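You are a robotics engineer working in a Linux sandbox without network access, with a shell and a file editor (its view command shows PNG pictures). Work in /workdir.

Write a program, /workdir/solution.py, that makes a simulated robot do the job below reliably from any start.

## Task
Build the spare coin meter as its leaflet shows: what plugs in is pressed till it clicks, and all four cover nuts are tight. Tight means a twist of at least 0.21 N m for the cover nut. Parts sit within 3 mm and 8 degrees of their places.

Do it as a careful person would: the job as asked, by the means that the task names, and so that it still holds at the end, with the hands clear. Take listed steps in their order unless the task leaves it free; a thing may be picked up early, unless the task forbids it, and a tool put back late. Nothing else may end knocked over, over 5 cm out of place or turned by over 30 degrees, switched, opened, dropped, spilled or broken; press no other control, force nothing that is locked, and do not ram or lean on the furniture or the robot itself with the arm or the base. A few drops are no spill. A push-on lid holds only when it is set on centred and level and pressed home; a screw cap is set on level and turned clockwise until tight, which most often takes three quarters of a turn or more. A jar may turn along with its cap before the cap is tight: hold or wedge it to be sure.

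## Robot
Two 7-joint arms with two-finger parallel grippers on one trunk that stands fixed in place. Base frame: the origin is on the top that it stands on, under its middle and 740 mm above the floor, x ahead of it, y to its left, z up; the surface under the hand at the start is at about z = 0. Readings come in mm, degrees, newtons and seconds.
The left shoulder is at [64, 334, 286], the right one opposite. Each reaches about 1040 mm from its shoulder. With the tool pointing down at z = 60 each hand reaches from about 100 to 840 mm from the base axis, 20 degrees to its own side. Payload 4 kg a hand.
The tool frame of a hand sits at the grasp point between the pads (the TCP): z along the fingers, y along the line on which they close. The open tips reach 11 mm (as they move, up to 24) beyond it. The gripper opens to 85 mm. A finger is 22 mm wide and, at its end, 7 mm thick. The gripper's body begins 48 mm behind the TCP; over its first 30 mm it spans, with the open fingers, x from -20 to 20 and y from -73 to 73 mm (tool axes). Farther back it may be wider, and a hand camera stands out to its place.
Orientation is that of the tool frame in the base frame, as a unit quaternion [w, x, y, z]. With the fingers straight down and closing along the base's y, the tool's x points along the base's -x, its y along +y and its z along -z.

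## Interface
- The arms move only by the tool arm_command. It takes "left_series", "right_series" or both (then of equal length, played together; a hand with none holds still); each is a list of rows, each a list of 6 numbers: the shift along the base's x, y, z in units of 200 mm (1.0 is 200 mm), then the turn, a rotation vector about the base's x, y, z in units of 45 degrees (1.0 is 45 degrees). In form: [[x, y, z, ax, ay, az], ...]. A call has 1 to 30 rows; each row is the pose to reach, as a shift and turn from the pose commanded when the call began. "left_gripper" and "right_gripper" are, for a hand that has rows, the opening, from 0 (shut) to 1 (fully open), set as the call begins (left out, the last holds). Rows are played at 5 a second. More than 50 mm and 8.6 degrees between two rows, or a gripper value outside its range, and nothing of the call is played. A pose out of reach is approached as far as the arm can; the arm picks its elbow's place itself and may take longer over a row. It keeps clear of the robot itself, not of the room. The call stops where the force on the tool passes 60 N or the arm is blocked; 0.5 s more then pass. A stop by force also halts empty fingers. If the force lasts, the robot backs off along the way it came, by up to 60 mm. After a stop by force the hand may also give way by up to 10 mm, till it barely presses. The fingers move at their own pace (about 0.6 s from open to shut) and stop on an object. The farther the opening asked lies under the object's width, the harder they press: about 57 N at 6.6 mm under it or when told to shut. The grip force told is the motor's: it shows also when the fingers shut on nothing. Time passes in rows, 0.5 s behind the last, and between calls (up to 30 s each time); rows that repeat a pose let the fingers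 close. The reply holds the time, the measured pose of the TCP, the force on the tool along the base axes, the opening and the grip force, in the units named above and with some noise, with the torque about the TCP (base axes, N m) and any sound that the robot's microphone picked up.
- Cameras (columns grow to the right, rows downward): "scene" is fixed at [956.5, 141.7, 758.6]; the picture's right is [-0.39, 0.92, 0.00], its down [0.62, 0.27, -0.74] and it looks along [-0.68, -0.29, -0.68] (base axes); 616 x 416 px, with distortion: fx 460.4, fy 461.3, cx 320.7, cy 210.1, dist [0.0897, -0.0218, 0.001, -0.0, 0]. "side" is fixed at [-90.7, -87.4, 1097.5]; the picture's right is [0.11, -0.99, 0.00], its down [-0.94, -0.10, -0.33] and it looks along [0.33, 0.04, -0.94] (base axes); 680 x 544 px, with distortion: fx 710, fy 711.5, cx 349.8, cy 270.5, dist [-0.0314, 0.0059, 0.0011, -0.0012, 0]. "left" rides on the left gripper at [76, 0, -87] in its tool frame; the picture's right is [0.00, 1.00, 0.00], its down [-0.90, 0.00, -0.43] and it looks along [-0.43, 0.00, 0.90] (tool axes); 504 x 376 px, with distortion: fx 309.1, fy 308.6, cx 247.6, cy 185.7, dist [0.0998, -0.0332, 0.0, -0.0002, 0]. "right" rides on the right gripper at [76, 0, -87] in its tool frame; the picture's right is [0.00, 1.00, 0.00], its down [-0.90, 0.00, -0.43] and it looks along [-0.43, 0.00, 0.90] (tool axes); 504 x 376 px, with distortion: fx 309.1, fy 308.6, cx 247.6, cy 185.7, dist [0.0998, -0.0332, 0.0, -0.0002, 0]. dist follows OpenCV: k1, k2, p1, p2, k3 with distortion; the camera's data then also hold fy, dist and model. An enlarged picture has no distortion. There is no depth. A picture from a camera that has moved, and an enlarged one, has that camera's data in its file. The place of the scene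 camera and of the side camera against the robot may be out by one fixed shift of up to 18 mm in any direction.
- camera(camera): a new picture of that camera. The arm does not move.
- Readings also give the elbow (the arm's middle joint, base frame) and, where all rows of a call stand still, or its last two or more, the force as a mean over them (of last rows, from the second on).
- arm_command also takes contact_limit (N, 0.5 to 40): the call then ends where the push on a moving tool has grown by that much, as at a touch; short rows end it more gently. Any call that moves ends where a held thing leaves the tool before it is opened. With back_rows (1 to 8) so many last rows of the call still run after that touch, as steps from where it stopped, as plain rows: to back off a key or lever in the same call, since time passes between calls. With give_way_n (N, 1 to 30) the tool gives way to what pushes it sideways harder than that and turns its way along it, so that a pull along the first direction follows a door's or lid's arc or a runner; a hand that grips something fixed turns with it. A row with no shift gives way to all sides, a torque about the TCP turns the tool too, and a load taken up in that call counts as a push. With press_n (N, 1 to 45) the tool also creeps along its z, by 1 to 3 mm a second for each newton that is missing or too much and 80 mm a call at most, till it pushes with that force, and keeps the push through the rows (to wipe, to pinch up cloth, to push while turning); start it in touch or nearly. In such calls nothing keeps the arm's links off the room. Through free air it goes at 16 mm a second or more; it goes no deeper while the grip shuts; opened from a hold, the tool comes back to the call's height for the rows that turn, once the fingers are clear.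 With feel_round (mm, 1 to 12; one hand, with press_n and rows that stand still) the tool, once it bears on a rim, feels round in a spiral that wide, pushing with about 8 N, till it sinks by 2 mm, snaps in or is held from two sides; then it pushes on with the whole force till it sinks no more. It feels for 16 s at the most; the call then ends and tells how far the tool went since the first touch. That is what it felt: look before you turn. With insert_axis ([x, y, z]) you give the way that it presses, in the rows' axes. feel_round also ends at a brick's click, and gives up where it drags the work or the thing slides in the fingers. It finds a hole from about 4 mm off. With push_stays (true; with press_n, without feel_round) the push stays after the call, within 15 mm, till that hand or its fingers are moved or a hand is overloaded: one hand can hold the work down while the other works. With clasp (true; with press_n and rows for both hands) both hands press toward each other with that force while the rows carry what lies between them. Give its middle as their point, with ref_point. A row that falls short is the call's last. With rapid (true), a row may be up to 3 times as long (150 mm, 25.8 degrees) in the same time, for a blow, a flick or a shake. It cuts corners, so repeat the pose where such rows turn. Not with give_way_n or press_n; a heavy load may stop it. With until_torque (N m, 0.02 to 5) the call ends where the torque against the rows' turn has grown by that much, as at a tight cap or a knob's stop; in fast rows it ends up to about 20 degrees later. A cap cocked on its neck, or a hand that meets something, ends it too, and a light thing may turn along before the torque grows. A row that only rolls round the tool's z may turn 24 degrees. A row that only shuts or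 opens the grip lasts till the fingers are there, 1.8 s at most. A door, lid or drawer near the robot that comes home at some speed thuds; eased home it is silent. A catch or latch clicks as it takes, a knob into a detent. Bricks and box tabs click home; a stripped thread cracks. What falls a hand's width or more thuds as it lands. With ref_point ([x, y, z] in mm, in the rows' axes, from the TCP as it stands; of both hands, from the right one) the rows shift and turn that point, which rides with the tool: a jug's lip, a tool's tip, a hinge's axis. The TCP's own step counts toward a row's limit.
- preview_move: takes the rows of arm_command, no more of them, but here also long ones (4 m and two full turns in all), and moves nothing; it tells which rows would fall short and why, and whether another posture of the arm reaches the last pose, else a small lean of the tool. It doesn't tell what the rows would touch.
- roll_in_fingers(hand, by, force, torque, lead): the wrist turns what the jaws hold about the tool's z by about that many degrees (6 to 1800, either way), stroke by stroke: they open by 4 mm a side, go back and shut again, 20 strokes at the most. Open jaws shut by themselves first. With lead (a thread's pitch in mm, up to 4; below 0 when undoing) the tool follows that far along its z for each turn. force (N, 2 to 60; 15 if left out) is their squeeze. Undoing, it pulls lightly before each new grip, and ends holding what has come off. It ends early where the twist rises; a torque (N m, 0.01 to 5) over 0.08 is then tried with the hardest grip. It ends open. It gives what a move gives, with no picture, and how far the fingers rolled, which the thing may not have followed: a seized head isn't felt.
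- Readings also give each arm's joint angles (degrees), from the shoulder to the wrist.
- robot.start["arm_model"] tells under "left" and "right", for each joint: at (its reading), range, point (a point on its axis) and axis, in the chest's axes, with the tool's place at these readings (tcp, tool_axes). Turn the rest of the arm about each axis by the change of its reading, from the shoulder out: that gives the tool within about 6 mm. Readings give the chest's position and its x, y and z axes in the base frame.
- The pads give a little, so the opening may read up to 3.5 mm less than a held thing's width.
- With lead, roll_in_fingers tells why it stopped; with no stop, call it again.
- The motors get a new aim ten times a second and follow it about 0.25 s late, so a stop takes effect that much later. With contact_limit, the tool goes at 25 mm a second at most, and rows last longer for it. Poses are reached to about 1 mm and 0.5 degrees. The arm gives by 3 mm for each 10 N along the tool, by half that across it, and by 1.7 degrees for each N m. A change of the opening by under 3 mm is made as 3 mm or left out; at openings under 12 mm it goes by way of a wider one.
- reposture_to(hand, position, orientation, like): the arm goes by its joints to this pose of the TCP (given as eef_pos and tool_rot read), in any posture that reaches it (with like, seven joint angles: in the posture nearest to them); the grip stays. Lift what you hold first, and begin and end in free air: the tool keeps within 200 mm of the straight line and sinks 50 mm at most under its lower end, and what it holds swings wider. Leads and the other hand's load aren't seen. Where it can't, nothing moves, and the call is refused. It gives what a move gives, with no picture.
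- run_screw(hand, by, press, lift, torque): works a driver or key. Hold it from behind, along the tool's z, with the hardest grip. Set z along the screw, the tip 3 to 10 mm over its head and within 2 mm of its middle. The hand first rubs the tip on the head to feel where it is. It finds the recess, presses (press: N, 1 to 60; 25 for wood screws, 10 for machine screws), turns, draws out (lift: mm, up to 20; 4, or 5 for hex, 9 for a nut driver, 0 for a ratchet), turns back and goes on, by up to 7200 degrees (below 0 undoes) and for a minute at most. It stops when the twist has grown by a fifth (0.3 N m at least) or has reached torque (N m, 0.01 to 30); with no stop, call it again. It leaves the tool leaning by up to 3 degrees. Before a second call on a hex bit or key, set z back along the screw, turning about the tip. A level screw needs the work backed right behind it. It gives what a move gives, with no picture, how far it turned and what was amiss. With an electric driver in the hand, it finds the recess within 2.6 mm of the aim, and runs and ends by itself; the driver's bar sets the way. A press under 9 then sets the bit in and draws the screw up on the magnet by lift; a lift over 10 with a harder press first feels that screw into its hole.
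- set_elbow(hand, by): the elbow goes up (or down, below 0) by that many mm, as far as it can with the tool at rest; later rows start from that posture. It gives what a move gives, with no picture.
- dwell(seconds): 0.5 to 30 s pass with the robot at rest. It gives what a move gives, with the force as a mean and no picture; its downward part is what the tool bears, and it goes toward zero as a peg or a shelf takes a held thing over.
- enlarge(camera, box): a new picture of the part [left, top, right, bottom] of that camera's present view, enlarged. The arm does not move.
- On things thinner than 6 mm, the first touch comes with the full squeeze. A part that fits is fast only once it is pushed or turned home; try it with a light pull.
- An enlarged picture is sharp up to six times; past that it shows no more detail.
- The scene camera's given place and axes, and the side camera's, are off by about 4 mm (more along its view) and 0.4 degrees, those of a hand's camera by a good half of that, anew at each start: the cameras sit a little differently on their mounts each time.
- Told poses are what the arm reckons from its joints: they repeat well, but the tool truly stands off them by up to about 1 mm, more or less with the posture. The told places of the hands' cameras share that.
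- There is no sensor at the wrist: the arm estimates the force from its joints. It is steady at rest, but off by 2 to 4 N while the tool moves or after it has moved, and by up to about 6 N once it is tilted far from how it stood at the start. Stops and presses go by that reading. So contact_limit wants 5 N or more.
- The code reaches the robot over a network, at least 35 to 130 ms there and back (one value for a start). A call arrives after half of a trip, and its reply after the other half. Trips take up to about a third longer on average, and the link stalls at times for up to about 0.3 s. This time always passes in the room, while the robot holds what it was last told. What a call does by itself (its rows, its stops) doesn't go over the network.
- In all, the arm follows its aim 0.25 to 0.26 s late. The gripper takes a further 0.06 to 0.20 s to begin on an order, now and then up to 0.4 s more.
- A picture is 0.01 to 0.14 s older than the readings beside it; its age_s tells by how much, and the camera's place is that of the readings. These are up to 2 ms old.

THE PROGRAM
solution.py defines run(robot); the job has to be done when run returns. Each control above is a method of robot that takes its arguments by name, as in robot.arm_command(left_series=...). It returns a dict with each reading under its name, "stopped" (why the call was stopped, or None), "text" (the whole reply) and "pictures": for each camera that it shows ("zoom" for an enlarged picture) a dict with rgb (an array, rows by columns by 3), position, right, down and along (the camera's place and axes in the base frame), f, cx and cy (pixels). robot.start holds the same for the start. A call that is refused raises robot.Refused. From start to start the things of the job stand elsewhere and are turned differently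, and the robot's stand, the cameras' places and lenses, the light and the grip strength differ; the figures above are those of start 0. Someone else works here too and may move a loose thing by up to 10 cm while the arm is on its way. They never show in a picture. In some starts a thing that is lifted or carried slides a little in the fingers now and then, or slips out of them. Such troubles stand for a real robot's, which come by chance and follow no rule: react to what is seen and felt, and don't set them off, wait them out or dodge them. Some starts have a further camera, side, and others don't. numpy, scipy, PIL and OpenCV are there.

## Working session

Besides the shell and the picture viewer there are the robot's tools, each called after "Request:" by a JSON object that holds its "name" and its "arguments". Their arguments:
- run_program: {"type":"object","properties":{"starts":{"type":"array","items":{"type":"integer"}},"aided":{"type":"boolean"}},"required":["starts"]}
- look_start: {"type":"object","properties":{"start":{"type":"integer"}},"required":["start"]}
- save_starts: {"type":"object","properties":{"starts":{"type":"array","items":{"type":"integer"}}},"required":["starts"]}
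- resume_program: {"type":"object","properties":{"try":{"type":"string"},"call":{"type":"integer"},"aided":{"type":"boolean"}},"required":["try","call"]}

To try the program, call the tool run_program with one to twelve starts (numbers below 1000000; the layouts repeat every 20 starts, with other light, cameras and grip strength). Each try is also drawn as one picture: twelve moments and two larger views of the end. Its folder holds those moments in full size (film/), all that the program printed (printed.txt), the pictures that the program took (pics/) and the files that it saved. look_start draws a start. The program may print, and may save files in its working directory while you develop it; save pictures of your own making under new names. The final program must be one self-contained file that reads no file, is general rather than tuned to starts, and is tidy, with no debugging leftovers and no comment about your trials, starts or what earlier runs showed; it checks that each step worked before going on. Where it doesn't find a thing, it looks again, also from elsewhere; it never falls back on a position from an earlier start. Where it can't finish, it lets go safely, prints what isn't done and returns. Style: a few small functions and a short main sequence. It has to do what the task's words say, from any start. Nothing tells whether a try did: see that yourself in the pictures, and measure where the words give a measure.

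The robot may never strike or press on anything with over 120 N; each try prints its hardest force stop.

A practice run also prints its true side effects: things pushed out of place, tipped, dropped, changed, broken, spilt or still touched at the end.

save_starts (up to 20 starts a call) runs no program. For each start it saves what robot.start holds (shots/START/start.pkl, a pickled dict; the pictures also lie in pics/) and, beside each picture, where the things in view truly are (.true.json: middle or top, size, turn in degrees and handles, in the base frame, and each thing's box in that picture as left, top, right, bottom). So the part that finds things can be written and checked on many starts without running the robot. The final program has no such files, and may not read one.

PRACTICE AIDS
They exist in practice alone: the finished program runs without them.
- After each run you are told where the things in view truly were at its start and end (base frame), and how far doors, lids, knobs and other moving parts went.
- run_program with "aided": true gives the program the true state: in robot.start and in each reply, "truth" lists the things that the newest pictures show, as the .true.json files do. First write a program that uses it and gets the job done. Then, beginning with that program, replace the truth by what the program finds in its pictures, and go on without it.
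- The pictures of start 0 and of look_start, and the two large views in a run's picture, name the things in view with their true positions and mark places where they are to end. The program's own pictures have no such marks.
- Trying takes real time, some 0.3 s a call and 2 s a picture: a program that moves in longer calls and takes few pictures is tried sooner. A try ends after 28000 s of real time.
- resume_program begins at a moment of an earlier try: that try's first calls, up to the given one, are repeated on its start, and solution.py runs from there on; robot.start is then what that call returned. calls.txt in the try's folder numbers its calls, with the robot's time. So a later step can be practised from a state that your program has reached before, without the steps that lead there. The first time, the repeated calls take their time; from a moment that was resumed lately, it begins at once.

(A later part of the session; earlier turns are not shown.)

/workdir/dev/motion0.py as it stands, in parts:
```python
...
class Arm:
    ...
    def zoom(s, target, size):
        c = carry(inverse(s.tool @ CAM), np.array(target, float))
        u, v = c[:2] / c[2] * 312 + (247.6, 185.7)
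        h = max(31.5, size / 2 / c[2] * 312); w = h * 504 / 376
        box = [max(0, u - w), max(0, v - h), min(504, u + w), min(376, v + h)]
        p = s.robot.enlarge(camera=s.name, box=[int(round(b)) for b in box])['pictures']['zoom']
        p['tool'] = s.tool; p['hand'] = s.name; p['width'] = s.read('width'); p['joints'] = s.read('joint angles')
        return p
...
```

```bash
cd /workdir; cat /tmp/p5.txt | cut -c1-200 | tail -40; cat dev/lg.sh; for r in 034_start110 034_start111; do echo == $r; grep -E "NOTHING|: the |: there|ROUGH|direct False|REFUSED|preview|PUSH_HOME|TIGHTEN|feel 3|Not done" runs/$r/printed.txt | cut -c1-220; done
```

```text
0: boa R0 tim R8>50 R0 rel R20>20 R30>60 R0 dis L40>50 R0>[6] fus AWK4 R0>0 R30>60 R0>[4]>(c7) sen R31>60 R0 chu R0 tok R0 cov L0 nut R0 nut R1 nut L30>30 L0 nut L30>30 L0 mou R37>37 R30>0 R0 cap R28>
2: boa R1 tim R20>20 L60>30 L50>40 L0 rel R60(s4)>30 R0 dis R31>30 R50>40 R0>[6] fus R30>60 R0>[4]>(c7) sen L28(s3)>60 L0 chu R21>0 R0 tok R0 cov L0 nut L2>2 L18 nut R1 nut L1 nut L30>30 L0 mou L0 cap
4: boa R1 tim L0 rel R0 dis R29>60 R0>[6] fus L10>10 L40>50 L0>[4]>(c6) sen R40>50 R0 chu R0 tok R1 cov L0 nut L1 nut R0 nut L20>21 L1 nut R14>20 R0 mou L0 cap L0 [1.9 6.1]
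6: boa L3 tim R5>20 R50>40 R0 rel R1>1 R30>60 R0 dis L30>60 L0>[6] fus R0>0 R30>60 R0>[6] sen R3>3 R43>50 R0 chu R0 tok R1 cov L0 nut R5>40 R0 nut L21>19 L1 nut L20>20 L0 nut L41>39 L1 mou L0 cap L1 [
8: boa L1 tim R0 rel R29>60 R0 dis R50>40 R0>[6] fus R51>40 R0>[4]>(c7) sen R39>50 R0 chu R0 tok R1 cov L0 nut L0>0 R0 nut R1 nut L31>29 L1 nut L22>18 L2 mou L8>50 L0 cap L1 [1.9 5.5]
10: boa L1 tim R30[6]>60 R0 rel R30>60 R0 dis R50>40 R0>[4]>(c7) fus R0>0 L30>60 L0>[4]>(c6) sen R5>20 R30>60 R0 chu R0 tok R2 cov L1 nut R5>5 R15 nut R1 nut L31>29 L1 nut L10>3 L17 mou L0 cap R1 [ 3.
12: boa L0 tim R9>9 R29>60 R0 rel L39>50 R0 dis R10>10 R50>40 R0>[6] fus L0>0 L30>60 R0>[4]>(c6) sen R30>30 R40>50 R0 chu R0 tok R1 cov L0 nut R3>3 R57>0 R0 nut R1 nut L40>40 L0 nut L40>40 L0 mou L0 c
14: boa R2 tim R10>10 R40>50 R0 rel R16>30 R40>50 R0 dis L30>60 L0>[6] fus R5[9]>10 R40>50 R0>[4]>(c7) sen R0 chu R0 tok R1 cov L0 nut L0 nut R1 nut L0 nut L20>20 L0 mou R1 cap L1 [2.1 9.5]
16: boa R1 tim R39>50 R0 rel R30>60 R0 dis R50>40 R0>[6] fus R31>60 L0>[4]>(c6) sen R28>60 R0 chu R0 tok R2 cov L0 nut L0 nut R1 nut L30>30 L0 nut R15>15 R15 mou R25>50 R0 cap L1 [1.6 4.9]
18: boa R1 tim R29>60 R0 rel L25>60 L0 dis R48>40 R0>[6] fus R20>20 R40>50 R0>[4]>(c7) sen R4>10 R40>50 R0 chu R0 tok R0 cov L0 nut R1 nut R0 nut R1(s3) nut L31>29 L1 mou L0 cap L1 [1.8 5.6]
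1: boa R1 tim R0 rel R0 dis R31>31 R41>50 L0>[6] fus R0>0 L30>60 L0>[4]>(c6) sen R1 chu R1 tok L1 cov L0 nut R1 nut R2 nut L20>20 L0 nut L40>39 L1 mou L1 cap L2 [1.5 3.7]
3: boa L3 tim R0 rel R0 dis L30>60 L0>[4]>(c6) fus R0>[4]>(c7) sen R30>60 R0 chu R30>60 R0 tok L2 cov L1 nut R0>40 R0 nut L21>19 L1 nut L39>39 L1 nut L1 mou L0 cap L0 [1.4 3.5]
5: boa R0 tim R1[9]>1 L40>50 L0 rel R1>1 L39>50 L0 dis R10>10 R50>40 R0>[6] fus R40>50 R0>[4]>(c6) sen L29>60 L0 chu R0 tok R2 cov L0 nut R7>6 R14 nut R4 nut L22>18 L2 nut R1(s4) mou L8>50 L0 cap L1 [
7: boa R10 tim L1 rel R30>60 R30>60 R0 dis R30>60 R0>[6] fus R50>40 R0>[4]>(c6) sen R41>50 R0 chu R0 tok R0 cov L1 nut L0 nut R0 nut L30>30 L0 nut L30>30 R0 mou R34>34 R17 cap L1 [2.3 6.7]
9: boa R0 tim L0 rel R29>60 R0 dis R0>[6] fus L0>0 R30>60 R0>[6] sen R41>50 R0 chu R0 tok R0 cov L1 nut L0 nut R1 nut L21>21 L1 nut R2>50 L0 mou R18(s6)>60 R0 cap L1 [1.7 5.2]
11: boa R1 tim R10>10 R40>50 R0 rel R29>60 R0 dis L0>[6] fus R9>9 R49>40 R0>[4]>(c7) sen L34(s4)>60 L0 chu R0 tok R0 cov L0 nut R1>50 L0 nut R0 nut R0 nut L40>40 L0 mou L0 cap L0 [1.8 4.8]
13: boa R1 tim L0 rel R29>60 R0 dis R30>60 R0>[6] fus L51>40 L0>[4]>(c6) sen R2>2 R29>60 R0 chu R0 tok R1 cov L0 nut L21>30 L0 nut R1 nut R0 nut L40>39 L1 mou L0 cap L30>30 L0 [2.  7.7]
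15: boa R0 tim R40>50 R0 rel R30>60 R0 dis R50>40 R0>[6] fus R0>[4]>(c6) sen R41>50 R0 chu R0 tok R0 cov L1 nut L1 nut R0 nut R0 nut L31>29 L1 mou L0 cap L1 [2.  5.7]
17: boa R0 tim R30>60 R0 rel L30(s3)>60 L0 dis R40>50 R0>[6] fus R1>[4]>(c6) sen R1>1 R41>50 R0 chu R0 tok R1 cov L0 nut L0 nut R0 nut R1 nut L40>40 L0 mou R2 cap L1 [1.9 6.3]
19: boa L1 tim R1 rel R0[6]>0 L40>50 L0 dis L29>60 L0>[6] fus R5>10 L28>60 L0>[4]>(c6) sen R1>1 L41>50 L0 chu R0 tok L1 cov L0 nut R0 nut L21>19 L1 nut L21>19 L1 nut L1 mou L1>20 L0 cap L1 [2.3 6.2]
#!/bin/bash
# short log of a run
grep -a "stopped:\|^[a-zA-Z]\|REFUSED\|preview\|NOTHING\|PICK\|PRESS\|PUSH\|DROP\|TIGHT\|large\|thud\|END\|early\|${2:-zzz}" /workdir/runs/$1/printed.txt | sed 's/ width.*//; s/ c[0-9]* r[0-9]*\]/]/; s/  */ /g' | cut -c1-${3:-150}
== 034_start110
[   378 c286 r481] PICK timer right [ 413.6 -188.6   41.5] direct False lean 30 cost 17.6 width 32 opening 41 strain 0.6
[   458 c340 r584] PICK relay right [282.7 -15.9  36.9] direct False lean 10 cost 30.7 width 30 opening 45 strain 0.7
[   502 c370 r642] PICK relay right [ 314.9 -285.    28.4] direct False lean 30 cost 15.8 width 30 opening 45 strain 0.3
[   588 c426 r749] PICK display right [ 305.6 -178.1   32.9] direct False lean 48 cost 19.1 width 52 opening 64 strain 0.4
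[   666 c479 r855] PICK fuse right [ 456.5 -216.2   35.1] direct False lean 1 cost 34.9 width 18 opening 33 strain 0.4
[   746 c535 r951] PICK fuse left [181.4  37.4  29. ] direct False lean 30 cost 20.4 width 18 opening 33 strain 0.5
[   854 c604 r1100] PICK sensor right [349.4  20.3  35.3] direct False lean 5 cost 33.3 width 28 opening 43 strain 0.6
[   905 c632 r1159] PICK sensor right [285.9   2.   38.3] direct False lean 30 cost 16.5 width 28 opening 43 strain 0.6
[  1188 c841 r1531] PICK nut right [289.6 279.3  33.2] direct False lean 4 cost 14.1 width 28 opening 43 strain 0.9
[  1436 c897 r1959]     roll r {'by': 1800} [238.2 237.1  81.9] F [-0.4, -2.8, 0.2] w 40.9 0.0 ['fingers rolled: 356.0', 'strokes: 4', 'stopped: the twist at the wrist rose to the torque asked for']
[  1436 c897 r1959] TIGHTEN True
[  1447 c908 r1970]    preview right hand would fall short: row 10, 11, 12, 13, 14, 15 (row 10: the arm would meet the other arm; short by 9.0 mm and 7.0 degrees; another posture of the arm reaches the last pose) [[71.1,
[  1459 c916 r1986]    preview right hand would fall short: row 6, 7, 8, 9, 10, 11, 12, 13, 14, 15, 16, 17, 18, 19, 20 (row 6: the arm would meet the other arm; short by 12.0 mm and 9.0 degrees; another posture of the ar
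[  1675 c942 r2378]     roll r {'by': 1800} [432.4 236.9  80.9] F [-0.9, -1.8, 2.8] w 40.9 0.1 ['fingers rolled: 552.0', 'strokes: 6', 'stopped: the twist at the wrist rose to the torque asked for']
[  1675 c942 r2378] TIGHTEN True
[  1700 c960 r2410] PICK nut left [159.8 441.9  28.5] direct False lean 30 cost 13.9 width 28 opening 43 strain 0.2
[  1738 c976 r2449] PICK nut left [199.6 522.2  33.4] direct False lean 10 cost 13.7 width 28 opening 43 strain 0.3
[  1975 c1031 r2926]     roll l {'by': 1800} [238.3  63.4  78.3] F [-1.7, 0.1, 0.4] w 40.3 0.1 ['fingers rolled: 311.0', 'strokes: 4', 'stopped: the twist at the wrist rose to the torque asked for']
[  1975 c1031 r2926] TIGHTEN True
[  2197 c1072 r3377]     roll l {'by': 1800} [431.7  62.7  82.1] F [-1.4, 0.2, -0.8] w 40.3 0.0 ['fingers rolled: 321.0', 'strokes: 4', 'stopped: the twist at the wrist rose to the torque asked for']
[  2197 c1072 r3377] TIGHTEN True
== 034_start111
[   385 c287 r475] PICK timer right [ 237.2 -144.5   36. ] direct False lean 10 cost 31.1 width 32 opening 47 strain 0.2
[   425 c315 r523] PICK timer right [ 288.3 -197.5   35.7] direct False lean 39 cost 16.1 width 32 opening 41 strain 0.4
[   469 c343 r576]    preview right hand would fall short: row 22, 23 (row 22: joint 6, 7 at its end (1 is at the shoulder); short by 26.0 mm and 1.0 degrees; another posture of the arm reaches the last pose) [[30.4, 21.
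[   562 c398 r684] PICK relay left [ 326.7 -155.2   43.1] direct False lean 29 cost 17.6 width 30 opening 45 strain 1.1
[   765 c536 r940] PICK fuse right [ 411.  -369.7   36.1] direct False lean 10 cost 35.4 width 18 opening 33 strain 0.3
[   808 c566 r991] PICK fuse right [ 277.2 -446.8   25.5] direct False lean 51 cost 21.0 width 18 opening 33 strain 0.5
[   934 c648 r1149] PICK sensor left [ 321.6 -367.1   36.3] direct False lean 33 cost 28.4 width 28 opening 43 strain 4.2
[   934 c649 r1153]    preview left hand would fall short: row 15, 16 (row 15: the arm would meet the other arm; short by 8.0 mm and 2.0 degrees; no clear posture reaches the last pose from here; it does with the tool tu
[   945 c652 r1158]    preview left hand would fall short: row 20, 21, 22, 23 (row 20: the arm would meet the other arm; short by 5.0 mm and 1.0 degrees; no clear posture reaches the last pose from here; it does with the
sensor: the left arm cannot get there
[   981 c679 r1202] PICK sensor right [ 336.7 -366.3   37.4] direct False lean 6 cost 31.9 width 28 opening 43 strain 0.2
[  1023 c707 r1253] PICK sensor right [ 446.4 -242.5   36.4] direct False lean 41 cost 16.3 width 28 opening 43 strain 0.7
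[  1298 c914 r1620] PICK nut right [194.4 174.9  36.7] direct False lean 0 cost 15.0 width 28 opening 43 strain 0.9
[  1544 c968 r2074]     roll r {'by': 1800} [236.   86.7  81.5] F [-0.1, 1.6, 1.5] w 40.9 0.1 ['fingers rolled: 356.0', 'strokes: 4', 'stopped: the twist at the wrist rose to the torque asked for']
[  1544 c968 r2074] TIGHTEN True
[  1768 c1009 r2497]     roll r {'by': 1800} [428.  108.2  82.1] F [0.4, 0.8, 0.6] w 41.6 0.0 ['fingers rolled: 373.0', 'strokes: 5', 'stopped: the twist at the wrist rose to the torque asked for']
[  1768 c1009 r2497] TIGHTEN True
[  1985 c1050 r2934]     roll r {'by': 1800} [255.2 -87.2  81.9] F [-0.1, 1.2, 1.1] w 40.2 0.0 ['fingers rolled: 296.0', 'strokes: 4', 'stopped: the twist at the wrist rose to the torque asked for']
[  1985 c1050 r2934] TIGHTEN True
[  2006 c1067 r2961] PICK nut left [ 60.4 220.8  26.9] direct False lean 40 cost 14.9 width 28 opening 43 strain 0.2
[  2254 c1122 r3475]     roll l {'by': 1800} [447.2 -64.8  78.2] F [1.3, -0.3, -0.1] w 40.2 0.1 ['fingers rolled: 350.0', 'strokes: 4', 'stopped: the twist at the wrist rose to the torque asked for']
[  2254 c1122 r3475] TIGHTEN True
[  2318 c1173 r3609] PUSH_HOME mouthpiece True
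[  2328 c1185 r3626] PICK cap left [ 196.1 -216.5   23.1] ROUGH direct False lean 0 cost 4.2 width 24 opening 39 strain 1.2
```

View /workdir/runs/034_start111/film.png

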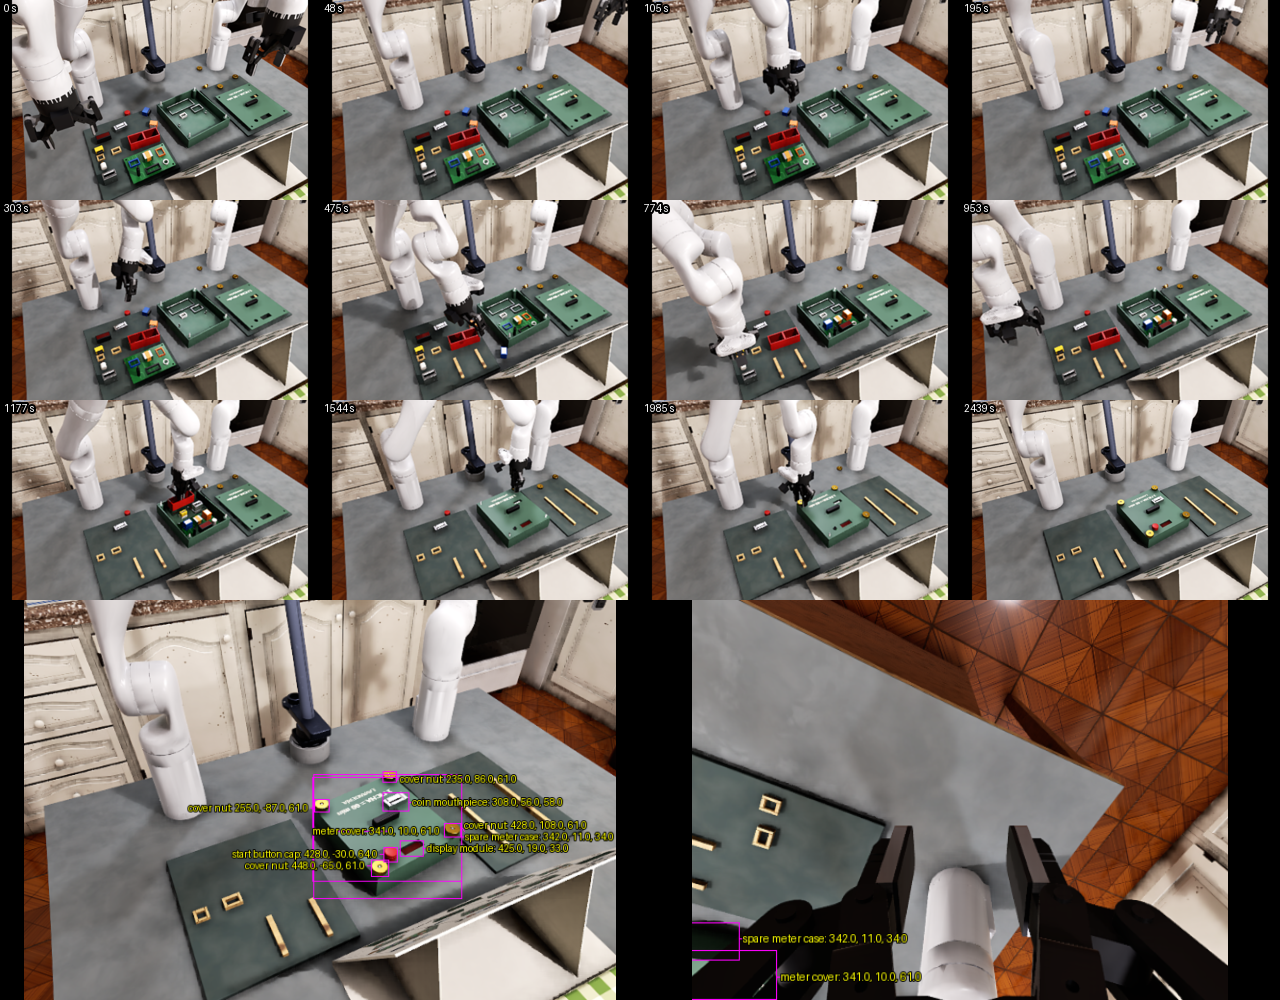

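```bash
cd /workdir; grep -c '!!' /tmp/p5.txt
```

```text
0
```

```bash
cd /workdir; cat src/20_shapes.py; grep -a -B12 -A3 "PUSH_HOME" runs/034_start111/printed.txt | cut -c1-200; grep -a "roll" runs/034_start110/printed.txt | cut -c1-250 | head -8
```

```text
# ---------------------------------------------------------------- shapes

class Shape:
    """A rigid thing: solids (boxes, cylinders, tubes) that hide and block, and points along its edges."""

    def __init__(self, frames=(), sizes=(), edges=(), kinds=()):
        self.frames = np.reshape(frames, (-1, 4, 4))   # pose of each solid
        self.sizes = np.reshape(sizes, (-1, 6))        # half sizes, half sizes of the bore, is it round
        self.edges = np.reshape(edges, (-1, 4, 3))     # point, tangent, normals of the two faces
        self.kinds = np.reshape(kinds, (-1, 2))        # fillet radius, does it show only as an outline

    def __add__(self, other):
        return Shape(*(np.concatenate([getattr(self, key), getattr(other, key)]) for key in ("frames", "sizes", "edges", "kinds")))

    def middle(self):
        return (self.edges[:, 0].min(0) + self.edges[:, 0].max(0)) / 2

    def span(self):
        return length(np.ptp(self.edges[:, 0], axis=0))

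    def standing(self, R, foot):
        """Its pose with that orientation, its middle over the foot and its lowest edge level with it."""
        x, y, _ = foot - R[:3, :3] @ self.middle
        return shift(x, y, foot[2] - (self.edges[:, 0] @ R[2, :3]).min()) @ R

    def moved(self, T):
        edges = self.edges @ T[:3, :3].T
        edges[:, 0] += T[:3, 3]
        return Shape(T @ self.frames, self.sizes, edges, self.kinds)

    def detail(self, point, radius):
        """The shape with only its edges within the radius of a vertical through this point."""
        keep = length((self.edges[:, 0] - point)[:, :2]) < radius
        return Shape(self.frames, self.sizes, self.edges[keep], self.kinds[keep])

    def near(self, points, margin):
        """Only the solids within the margin of the box round these points."""
        reach = np.einsum("mij,mj->mi", np.abs(self.frames[:, :3, :3]), self.sizes[:, :3]) + margin
        middle = self.frames[:, :3, 3]
        keep = ((middle + reach > points.min(0)) & (middle - reach < points.max(0))).all(1)
        return Shape(self.frames[keep], self.sizes[keep])

    def local(self, points):
        return (points - self.frames[:, None, :3, 3]) @ self.frames[:, :3, :3]

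    def corners(self, bore=False):
        """For each solid, the corners of it or of its bore."""
        ring = np.array([turn(Z, a)[:2, 0] for a in range(5, 360, 20)])
        p = np.where(self.sizes[:, None, 5:] > 0, ring, np.sign(ring)) * self.sizes[:, None, 3 * bore:3 * bore + 2]
        p = np.hstack([np.dstack([p, 0 * p[..., 0] + end * self.sizes[:, 2:3]]) for end in (-1, 1)])
        return p @ self.frames[:, :3, :3].transpose(0, 2, 1) + self.frames[:, None, :3, 3]

    def skin(self, step, faces=1):
        """Points all over the solids, or only where so many of their faces meet."""
        found = []
        for frame, size in zip(self.frames, self.sizes):
            axes = [np.linspace(-1, 1, int(2 * half / step) + 2) for half in size[:3]]
            p = np.stack(np.meshgrid(*axes), -1).reshape(-1, 3)
            p = p[(np.abs(p) == 1).sum(1) >= faces]
            if size[5]:
                p[:, :2] = unit(p[:, :2]) * np.abs(p[:, :2]).max(1, keepdims=True)
            found.append(carry(frame, p * size[:3]))
        return np.concatenate(found)

    def distance(self, points):
        """How far each point is from the nearest solid, up to 30 mm; below 0 inside one."""
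        solids = self.near(points, 30)
        p, size = np.abs(solids.local(points)), solids.sizes[:, None]
        across = np.where(size[..., 5:] > 0, np.hypot(p[..., :1], p[..., 1:2]), p[..., :2])
        bore = np.where(size[..., 3] > 0, (size[..., 3:5] - across).min(-1), -np.inf)
        gap = np.maximum(np.maximum((across - size[..., :2]).max(-1), p[..., 2] - size[..., 2]), bore)
        return gap.min(0, initial=30)

    def hides(self, points, eye):
        """Which points a solid hides from the eye."""
        solids = self.near(np.vstack([points, eye]), 0)
        p, size = solids.local(points), solids.sizes[:, None]
        ray = unit(solids.local(eye[None]) - p) + 1e-9

        def span(half):
            ends = np.stack([(-half - p) / ray, (half - p) / ray])
            low, high = ends.min(0), ends.max(0)
            a, b = (ray[..., :2] ** 2).sum(-1), (p * ray)[..., :2].sum(-1)
            root = np.sqrt(np.maximum(b * b - a * ((p[..., :2] ** 2).sum(-1) - half[..., 0] ** 2), 0))
            is_round = size[..., 5] > 0
            return (np.maximum(low[..., 2], np.where(is_round, (-b - root) / a, low[..., :2].max(-1))),
                    np.minimum(high[..., 2], np.where(is_round, (root - b) / a, high[..., :2].min(-1))))

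        enter, leave = span(size[..., :3] - 0.25)
        bore_in, bore_out = span(np.concatenate([size[..., 3:5] + 0.25, size[..., 2:3]], -1))
        enter = np.maximum(enter, 0)
        through_bore = (size[..., 3] > 0) & (bore_in <= enter) & (bore_out >= leave)
        return ((leave > enter) & ~through_bore).any(0)

    def outline(self, eye):
        """Points and tangents of the edges that face the eye, and which edges these are."""
        point, tangent, n1, n2 = self.edges.transpose(1, 0, 2)
        fillet, smooth = self.kinds.T
        sight = unit(eye - point)
        front1, front2 = (n1 * sight).sum(1) > 0, (n2 * sight).sum(1) > 0
        side = unit(np.cross(tangent, sight))
        side *= np.sign((side * (n1 + n2)).sum(1, keepdims=True))
        bulge = np.where((front1 != front2)[:, None], side, unit(n1 + n2)) - (n1 + n2)
        keep = (front1 != front2) | (front1 & (smooth == 0))
        return (point + fillet[:, None] * bulge)[keep], tangent[keep], keep


def loft(*levels, x=0.0, y=0.0, fillet=0.0, step=2.0):
    """A shape from its cross sections, (x size, y size, z) or (diameter, z): up the outside, then down a bore."""
    is_round, fillets = len(levels[0]) == 2, np.broadcast_to(fillet, len(levels))
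    rings = np.array([(level[0] / 2, level[-2] / 2, level[-1]) for level in levels])
    profile = np.vstack([rings[0] * Z, rings, rings[-1] * Z])
    count = 4 * int(np.clip(rings[:, 0].max() * 1.6 / step, 4, 12)) if is_round else 4
    outs = [turn(Z, 360 * k / count)[:3, 0] for k in range(count)]
    edges, kinds, frames, sizes = [], [], [], []

    def normal(i, k):
        rise, out = profile[i + 1] - profile[i], outs[k % count]
        return unit(out * rise[2] - Z * (rise[:2] @ out[:2] ** 2))

    def corner(i, k):
        out = outs[k % count] + outs[(k + 1) % count]
        return ((unit(out) if is_round else out) + Z) * profile[i]

    def add(a, b, n1, n2, fillet, smooth=False):
        n = max(1, round((np.linalg.norm(b - a) - 2 * fillet) / step))
        if smooth or abs(n1 @ n2) < 0.99 or len(levels) == 1:
            a, b = a + unit(b - a) * fillet, b - unit(b - a) * fillet
            edges.extend((a + (b - a) * (j + 0.5) / n, unit(b - a), n1, n2) for j in range(n))
            kinds.extend([(0, 1) if smooth else (fillet, 0)] * n)

    for k, i in itertools.product(range(count), range(1, len(profile) - 1)):
        add(corner(i, k - 1), corner(i, k), normal(i - 1, k), normal(i, k), fillets[i - 1])
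        if profile[i + 1, 2] > profile[i, 2]:
            add(corner(i, k), corner(i + 1, k), normal(i, k), normal(i, k + 1), fillets[i - 1], is_round)
    bore = rings[-1, :2] * (rings[-1, 2] < rings[:, 2].max())
    for low, high in zip(rings, rings[1:]):
        if high[2] > low[2]:
            frames.append(shift(z=(low[2] + high[2]) / 2))
            sizes.append([*(np.minimum(low, high)[:2] - 0.2 * fillets.max()), (high[2] - low[2]) / 2, *bore, is_round])
    return Shape(frames, sizes, edges, kinds).moved(shift(x, y))


def block(x_size, y_size, bottom, top, **more):
    return loft((x_size, y_size, bottom), (x_size, y_size, top), **more)


def rod(diameter, bottom, top, **more):
    return loft((diameter, bottom), (diameter, top), **more)


def wire(*corners, step=2.0):
    """Sharp edges from corner to corner, and their mirror images in x and y."""
    edges = []
    for signs in itertools.product((1, -1), (1, -1), (1,)):
        for a, b in zip(np.multiply(corners, signs), np.multiply(corners[1:], signs)):
            n = max(1, round(np.linalg.norm(b - a) / step))
            edges.extend((a + (b - a) * (j + 0.5) / n, unit(b - a), Z, -Z) for j in range(n))
    return Shape(edges=edges, kinds=np.zeros((len(edges), 2)))


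def union(shapes):
    return sum(shapes, Shape())


def solid(shapes):
    """These shapes without their edges."""
    return union(Shape(shape.frames, shape.sizes) for shape in shapes)


class Relief:
    """How high things stand at each millimetre of the table, with a margin round them."""
    CORNER = np.array([-400, -900])

    def __init__(self, shape, margin, at_least=0):
        heights = np.zeros((1800, 1500), np.float32)
        for frame, outer, bore in sorted(zip(shape.frames, shape.corners(), shape.corners(True)), key=lambda solid: solid[1][:, 2].max()):
            rings = (outer, bore) if frame[2, 2] > 0.99 and np.ptp(bore[:, 0]) > 10 else (outer,)
            cv2.fillPoly(heights, [cv2.convexHull(self.cells(ring)) for ring in rings], outer[:, 2].max())
        self.heights = np.maximum(cv2.dilate(heights, disc(margin) if margin < 8 else np.ones((2 * margin + 1,) * 2)), at_least)

    def cells(self, points):
        return np.clip(np.rint(points[..., :2] - self.CORNER), 0, (1499, 1799)).astype(np.int32)

    def under(self, points):
        cells = self.cells(points)
        return self.heights[cells[..., 1], cells[..., 0]]

    def gaps(self, points):
        return points[..., 2] - self.under(points)

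    def gap(self, points):
        """How far these points could sink before one of them touches."""
        return self.gaps(points).min(-1)


def disc(radius):
    return cv2.getStructuringElement(cv2.MORPH_ELLIPSE, (2 * round(radius) + 1,) * 2)
[  2294 c1155 r3529] hold [-0.1 -0.  -0.3] [ 0. -0. -0.] [0.7, 0.7]  #125 share 0.70 n 202 v1
[  2298 c1159 r3539]     settled [ 0.2  0.8 -0.1] [ 0.  -0.1 -0.3] [34.1, 29.3, -18.2, 118.4, 15.8, 34.5, 20.4]
[  2301 c1160 r3556]     arm_ l {'press_n': 45} [307.6  56.6  77.9] F [-0.4, 0.9, 44.4] w 22.0 57.4 []
[  2302 c1161 r3567]     arm_ l {'press_n': 5} [307.6  56.7  78.1] F [3.2, -1.6, 5.5] w 22.0 57.7 []
[  2302 c1162 r3568] hold [-0.  -0.  -0.1] [ 0. -0.  0.] [0.49, 0.51]  #126 share 0.49 n 202 v1
[  2302 c1162 r3568] PRESS mouthpiece feel 0 proud 0.9 [-0.4 -0.2  0.9] [-0.4  0.1 -0.1] 
[  2306 c1164 r3576] LET GO opening 37 lean 0 ('mouthpiece', array([307.6,  56.3,  57.5]))
[  2307 c1165 r3578]     arm_ l  [305.9  59.1 114.7] F [2.1, -0.3, 0.7] w 0.0 46.8 []
[  2310 c1169 r3581]     settled [ 0.1 -1.  -0.3] [0.1 0.1 0. ] [33.5, 28.4, -19.3, 117.5, 15.3, 36.5, 20.5]
[  2312 c1170 r3588]     arm_ l {'press_n': 10} [308.   54.7  91.1] F [-0.9, -0.6, 9.7] w 0.0 47.2 []
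[  2315 c1171 r3601]     arm_ l {'press_n': 45} [307.8  54.5  89.2] F [-1.7, 1.2, 43.5] w 0.0 48.2 ['heard: snap']
[  2317 c1172 r3607]     arm_ l {'press_n': 5} [307.4  55.9  89.7] F [4.0, -1.1, 5.8] w 0.0 46.6 []
[  2318 c1173 r3609] PUSH_HOME mouthpiece True
[  2318 c1173 r3609] ===== cap 14
[  2328 c1185 r3622] examine cap left [-0.6  0.3 -0.6] [ -1.3  -1.1 -90.8]  #127 share 0.62 n 173 v3
[  2328 c1185 r3626] PICK cap left [ 196.1 -216.5   23.1] ROUGH direct False lean 0 cost 4.2 width 24 opening 39 strain 1.2
[  1323 c895 r1753]     roll r {'by': 1800} [237.6 236.2  83.1] F [-1.4, -1.4, 1.8] w 40.3 0.0 ['fingers rolled: 910.0', 'strokes: 6']
[  1394 c896 r1879]     roll r {'by': 1800} [237.1 237.2  82.7] F [1.6, -1.6, 1.4] w 40.9 0.1 ['fingers rolled: 900.0', 'strokes: 6']
[  1436 c897 r1959]     roll r {'by': 1800} [238.2 237.1  81.9] F [-0.4, -2.8, 0.2] w 40.9 0.0 ['fingers rolled: 356.0', 'strokes: 4', 'stopped: the twist at the wrist rose to the torque asked for']
[  1553 c940 r2140]     roll r {'by': 1800} [432.4 236.6  84. ] F [-0.4, -2.3, 0.9] w 41.6 0.1 ['fingers rolled: 890.0', 'strokes: 6']
[  1612 c941 r2250]     roll r {'by': 1800} [431.6 235.8  82.5] F [-0.9, -1.1, 2.2] w 41.2 0.0 ['fingers rolled: 720.0', 'strokes: 5']
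[  1675 c942 r2378]     roll r {'by': 1800} [432.4 236.9  80.9] F [-0.9, -1.8, 2.8] w 40.9 0.1 ['fingers rolled: 552.0', 'strokes: 6', 'stopped: the twist at the wrist rose to the torque asked for']
[  1865 c1029 r2682]     roll l {'by': 1800} [238.2  63.4  82.5] F [-0.9, 0.2, -0.8] w 40.3 0.1 ['fingers rolled: 950.0', 'strokes: 6']
[  1936 c1030 r2841]     roll l {'by': 1800} [238.2  63.5  79.4] F [-1.4, -0.4, -1.0] w 40.3 0.1 ['fingers rolled: 900.0', 'strokes: 6']
```

```bash
cd /workdir; ls runs | head -80 | tr '\n' ' '; echo; for f in runs/0[012]*/printed.txt; do n=$(grep -a -i -c "chute" $f); p=$(grep -a -c "press" $f); [ $n -gt 0 ] && [ $p -gt 0 ] && echo $f $n $p; done | head -30; ls dev/*.png | head -80 | tr '\n' ' '
```

```text
002_start1 003_start1 004_start1 005_start1 006_start1 007_start1 008_start1 009_start2 009_start3 010_start2 010_start3 011_start1 011_start3 012_start1 012_start3 013_start1 013_start23 014_start1 015_start23 016_start40 016_start47 017_start41 017_start42 017_start43 017_start44 017_start45 017_start46 017_start48 017_start49 017_start50 017_start51 018_start52 018_start53 018_start54 018_start55 018_start56 018_start57 018_start58 018_start59 018_start60 018_start67 019_start1 019_start3 020_start1 021_start1 022_start1 023_start1 024_start1 024_start3 025_start0 025_start12 026_start0 027_start0 028_start0 029_start4 029_start7 030_start102 030_start113 031_start113 032_start100 032_start103 033_start105 033_start106 033_start108 033_start109 034_start110 034_start111 
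runs/012_start1/printed.txt 2 8
runs/013_start1/printed.txt 2 6
runs/019_start1/printed.txt 1 3
runs/019_start3/printed.txt 1 3
runs/024_start1/printed.txt 7 34
runs/024_start3/printed.txt 87 15
runs/025_start0/printed.txt 8 50
runs/025_start12/printed.txt 7 55
runs/029_start4/printed.txt 34 53
runs/029_start7/printed.txt 8 33
dev/m.png dev/m2.png 
```

```bash
cd /workdir; grep -a -i -A8 "chute" runs/012_start1/printed.txt | cut -c1-260 | head -50; echo ----; grep -a -i -A6 "chute" runs/013_start1/printed.txt | cut -c1-260 | head -30; echo; grep -a -B4 "PRESS chute\|PRESS token\|PRESS board" runs/034_start110/printed.txt | cut -c1-200; ls runs/002_start1/pics runs/003_start1/pics | head -40
```

```text
chute [ 416.08 -259.07    8.43] [ -1.06   3.12 -93.77] moved [-0.92  0.93 -0.57] 0.28 610
     single [ 0.15 -0.45  1.43] [0.35 0.17 0.07] 0.29
     single [0.3  0.55 0.6 ] [ 0.11 -0.04  0.12] 0.4
down | 140.8 [ 418.7 -259.8   53.8] F [0.9, 2.4, -1.0] M [-0.29, -0.02, 0.05] w 40.3 0.1 ["right joints allow a turn about the tool's z of: [320.0, -170.0]"]
shut | 142.0 [ 418.8 -259.8   53.8] F [1.8, 1.9, -0.8] M [-0.26, 0.07, 0.04] w 24.4 47.0 ["right joints allow a turn about the tool's z of: [320.0, -170.0]"]
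lift | 144.1 [ 418.8 -260.2  163.7] F [1.3, 1.2, -1.2] M [-0.15, 0.12, -0.02] w 24.4 48.5 ["right joints allow a turn about the tool's z of: [330.0, -170.0]"]
held chute [ 0.13 -0.36  0.  ] [-0.03  0.01 -0.01] 0.38 191
     err [ 0.02 -0.05 -0.03] [-0.17 -0.05 -0.06]
press | 151.8 [288.2 159.4  50.6] F [-0.2, -3.4, 17.7] M [0.05, 0.17, 0.08] w 23.9 47.5 ["right joints allow a turn about the tool's z of: [240.0, -200.0]"]
     off [1.22 0.55 1.57]
open | 153.3 [288.2 159.1  50.5] F [0.2, 1.2, 1.4] M [-0.22, -0.06, 0.05] w 34.0 0.0 ["right joints allow a turn about the tool's z of: [240.0, -200.0]"]
token box [ 299.5  -104.8     7.73] [ -0.06   0.08 -89.79] moved [-0.5   1.2  -1.27] 0.67 1080
     single [-0.63  0.15 -0.01] [ 0.29  0.89 -0.13] 0.78
     single [ 0.55 -0.7  -0.87] [-0.59 -0.46 -0.17] 0.76
down | 166.9 [ 300.2 -104.7   55. ] F [-0.4, 1.5, 3.5] M [-0.25, -0.05, 0.05] w 22.5 0.0 ["right joints allow a turn about the tool's z of: [200.0, -290.0]"]
----
chute [ 416.3  -259.06    8.17] [ -0.38   2.55 -93.86] moved [-0.7   0.94 -0.83] 0.31 610
     single [-0.11  0.36 -0.96] [-0.08 -0.07 -0.04] 0.36
     single [0.15 1.39 2.07] [ 0.17  0.34 -0.32] 0.37
down | 86.3 [ 417.7 -260.7   52.3] F [2.0, 3.2, 1.4] M [-0.43, 0.11, 0.06] w 39.9 0.0 ["right joints allow a turn about the tool's z of: [320.0, -170.0]"]
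shut | 87.5 [ 417.8 -260.7   52.5] F [1.9, 2.9, 1.7] M [-0.39, 0.05, 0.05] w 23.9 47.7 ["right joints allow a turn about the tool's z of: [320.0, -170.0]"]
lift | 89.6 [ 417.5 -261.4  162.7] F [0.5, 1.6, 0.8] M [-0.25, 0.06, -0.04] w 23.9 47.8 ["right joints allow a turn about the tool's z of: [330.0, -170.0]"]
held chute [-0.21  0.23 -0.18] [ 0.04  0.02 -0.  ] 0.37 183
     err [ 0.26 -0.27  0.1 ] [-0.16  0.05 -0.04]
press | 97.1 [288.6 158.8  49.8] F [-1.2, -6.9, 19.7] M [0.2, 0.04, -0.07] w 23.9 47.9 ["right joints allow a turn about the tool's z of: [240.0, -200.0]"]
     off [ 0.96  0.43 -0.  ]
open | 98.6 [288.4 158.7  49.6] F [-1.2, -0.7, 2.9] M [0.13, -0.32, -0.03] w 33.6 0.1 ["right joints allow a turn about the tool's z of: [240.0, -200.0]"]
mount left [-0.46  1.55  2.22] 0.8476446543787274
cover [353.64 361.46  21.19] [  0.3    0.06 -89.98] moved [0.64 1.46 0.19] 0.88 1473

[   369 c280 r462]     settled [-0.5  0.9  0.2] [-0.   0.  -0.2] [35.1, 58.9, -45.2, 75.7, 43.1, 62.7, -85.9]
[   372 c281 r468]     arm_ r {'press_n': 20} [373.1 150.6  45. ] F [-0.2, -2.5, 18.3] w 30.1 47.0 []
[   374 c282 r471]     arm_ r {'press_n': 5} [372.4 150.1  45.6] F [1.7, -0.1, 3.8] w 30.1 46.8 []
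[   374 c283 r471] hold [-0.  -0.  -0.2] [ 0.  -0.1 -0. ] [0.49, 0.49]  #25 share 0.49 n 1096 v1
[   374 c283 r471] PRESS board feel 0 proud 1.2 [ 0.1 -0.3  1.2] [ 0.1 -1.1 -0.4] 
--
[  1021 c708 r1304]     settled [-0.3 -0.6 -0. ] [-0.1 -0.4  0.4] [38.8, 67.2, -62.5, 72.8, 59.1, 73.1, -10.9]
[  1024 c709 r1310]     arm_ r {'press_n': 20} [306.8 200.5  42. ] F [-0.4, -3.1, 18.9] w 23.9 46.7 []
[  1026 c710 r1314]     arm_ r {'press_n': 5} [306.7 200.1  42. ] F [1.1, 1.5, 4.5] w 23.9 46.6 []
[  1026 c711 r1314] hold [-0.  0. -0.] [ 0. -0. -0.] [0.61, 0.49]  #70 share 0.61 n 250 v1
[  1026 c711 r1314] PRESS chute feel 0 proud -0.8 [-0.1 -0.3 -0.8] [ 0.3 -0.3  0.3] 
--
[  1065 c748 r1363]     settled [-0.2  1.1 -0.3] [-0.  -0.   0.4] [43.0, 52.8, -44.6, 88.3, 42.1, 56.7, -99.9]
[  1068 c749 r1370]     arm_ r {'press_n': 20} [256.6 150.7  50.7] F [-1.4, -5.5, 18.9] w 5.9 45.3 []
[  1069 c750 r1374]     arm_ r {'press_n': 5} [257.  149.4  50.6] F [0.2, -2.5, 5.3] w 5.9 45.3 []
[  1069 c751 r1374] hold [ 0. -0. -0.] [-0.   0.1 -0. ] [0.3, 0.25]  #77 share 0.30 n 457 v1
[  1069 c751 r1374] PRESS token box feel 0 proud -1.5 [ 0.2 -0.7 -1.5] [0.2 0.3 0.4] 
runs/002_start1/pics:
000_left.json
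000_left.png
000_right.json
000_right.png
000_scene.json
000_scene.png
000_side.json
000_side.png

runs/003_start1/pics:
000_left.json
000_left.png
000_right.json
000_right.png
000_scene.json
000_scene.png
000_side.json
000_side.png
003_side.json
003_side.png
004_zoom.json
004_zoom.png
```

```bash
cd /workdir; ls runs/003_start1/pics runs/004_start1/pics runs/005_start1/pics | tr '\n' ' '; python3 - <<'E'
import cv2,glob,numpy as np
fs=sorted(glob.glob('/workdir/runs/003_start1/pics/*zoom.png'))[:12]
ims=[cv2.resize(cv2.imread(f),(504,376)) for f in fs]
while len(ims)%3: ims.append(ims[0]*0)
cv2.imwrite('/workdir/dev/m.png',np.vstack([np.hstack(ims[i:i+3]) for i in range(0,len(ims),3)]))
E
```

```text
runs/003_start1/pics: 000_left.json 000_left.png 000_right.json 000_right.png 000_scene.json 000_scene.png 000_side.json 000_side.png 003_side.json 003_side.png 004_zoom.json 004_zoom.png  runs/004_start1/pics: 000_left.json 000_left.png 000_right.json 000_right.png 000_scene.json 000_scene.png 000_side.json 000_side.png 003_left.json 003_left.png 004_zoom.json 004_zoom.png 005_zoom.json 005_zoom.png 006_zoom.json 006_zoom.png 007_zoom.json 007_zoom.png 008_zoom.json 008_zoom.png 009_zoom.json 009_zoom.png 010_zoom.json 010_zoom.png 011_zoom.json 011_zoom.png 012_zoom.json 012_zoom.png  runs/005_start1/pics: 000_left.json 000_left.png 000_right.json 000_right.png 000_scene.json 000_scene.png 000_side.json 000_side.png 003_left.json 003_left.png 006_left.json 006_left.png 007_zoom.json 007_zoom.png 008_zoom.json 008_zoom.png 009_zoom.json 009_zoom.png 010_zoom.json 010_zoom.png 012_zoom.json 012_zoom.png 014_zoom.json 014_zoom.png 017_zoom.json 017_zoom.png 018_zoom.json 018_zoom.png 019_zoom.json 019_zoom.png 021_zoom.json 021_zoom.png 023_zoom.json 023_zoom.png 025_zoom.json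 025_zoom.png 028_zoom.json 028_zoom.png 030_zoom.json 030_zoom.png 032_zoom.json 032_zoom.png 034_zoom.json 034_zoom.png 037_zoom.json 037_zoom.png 
```

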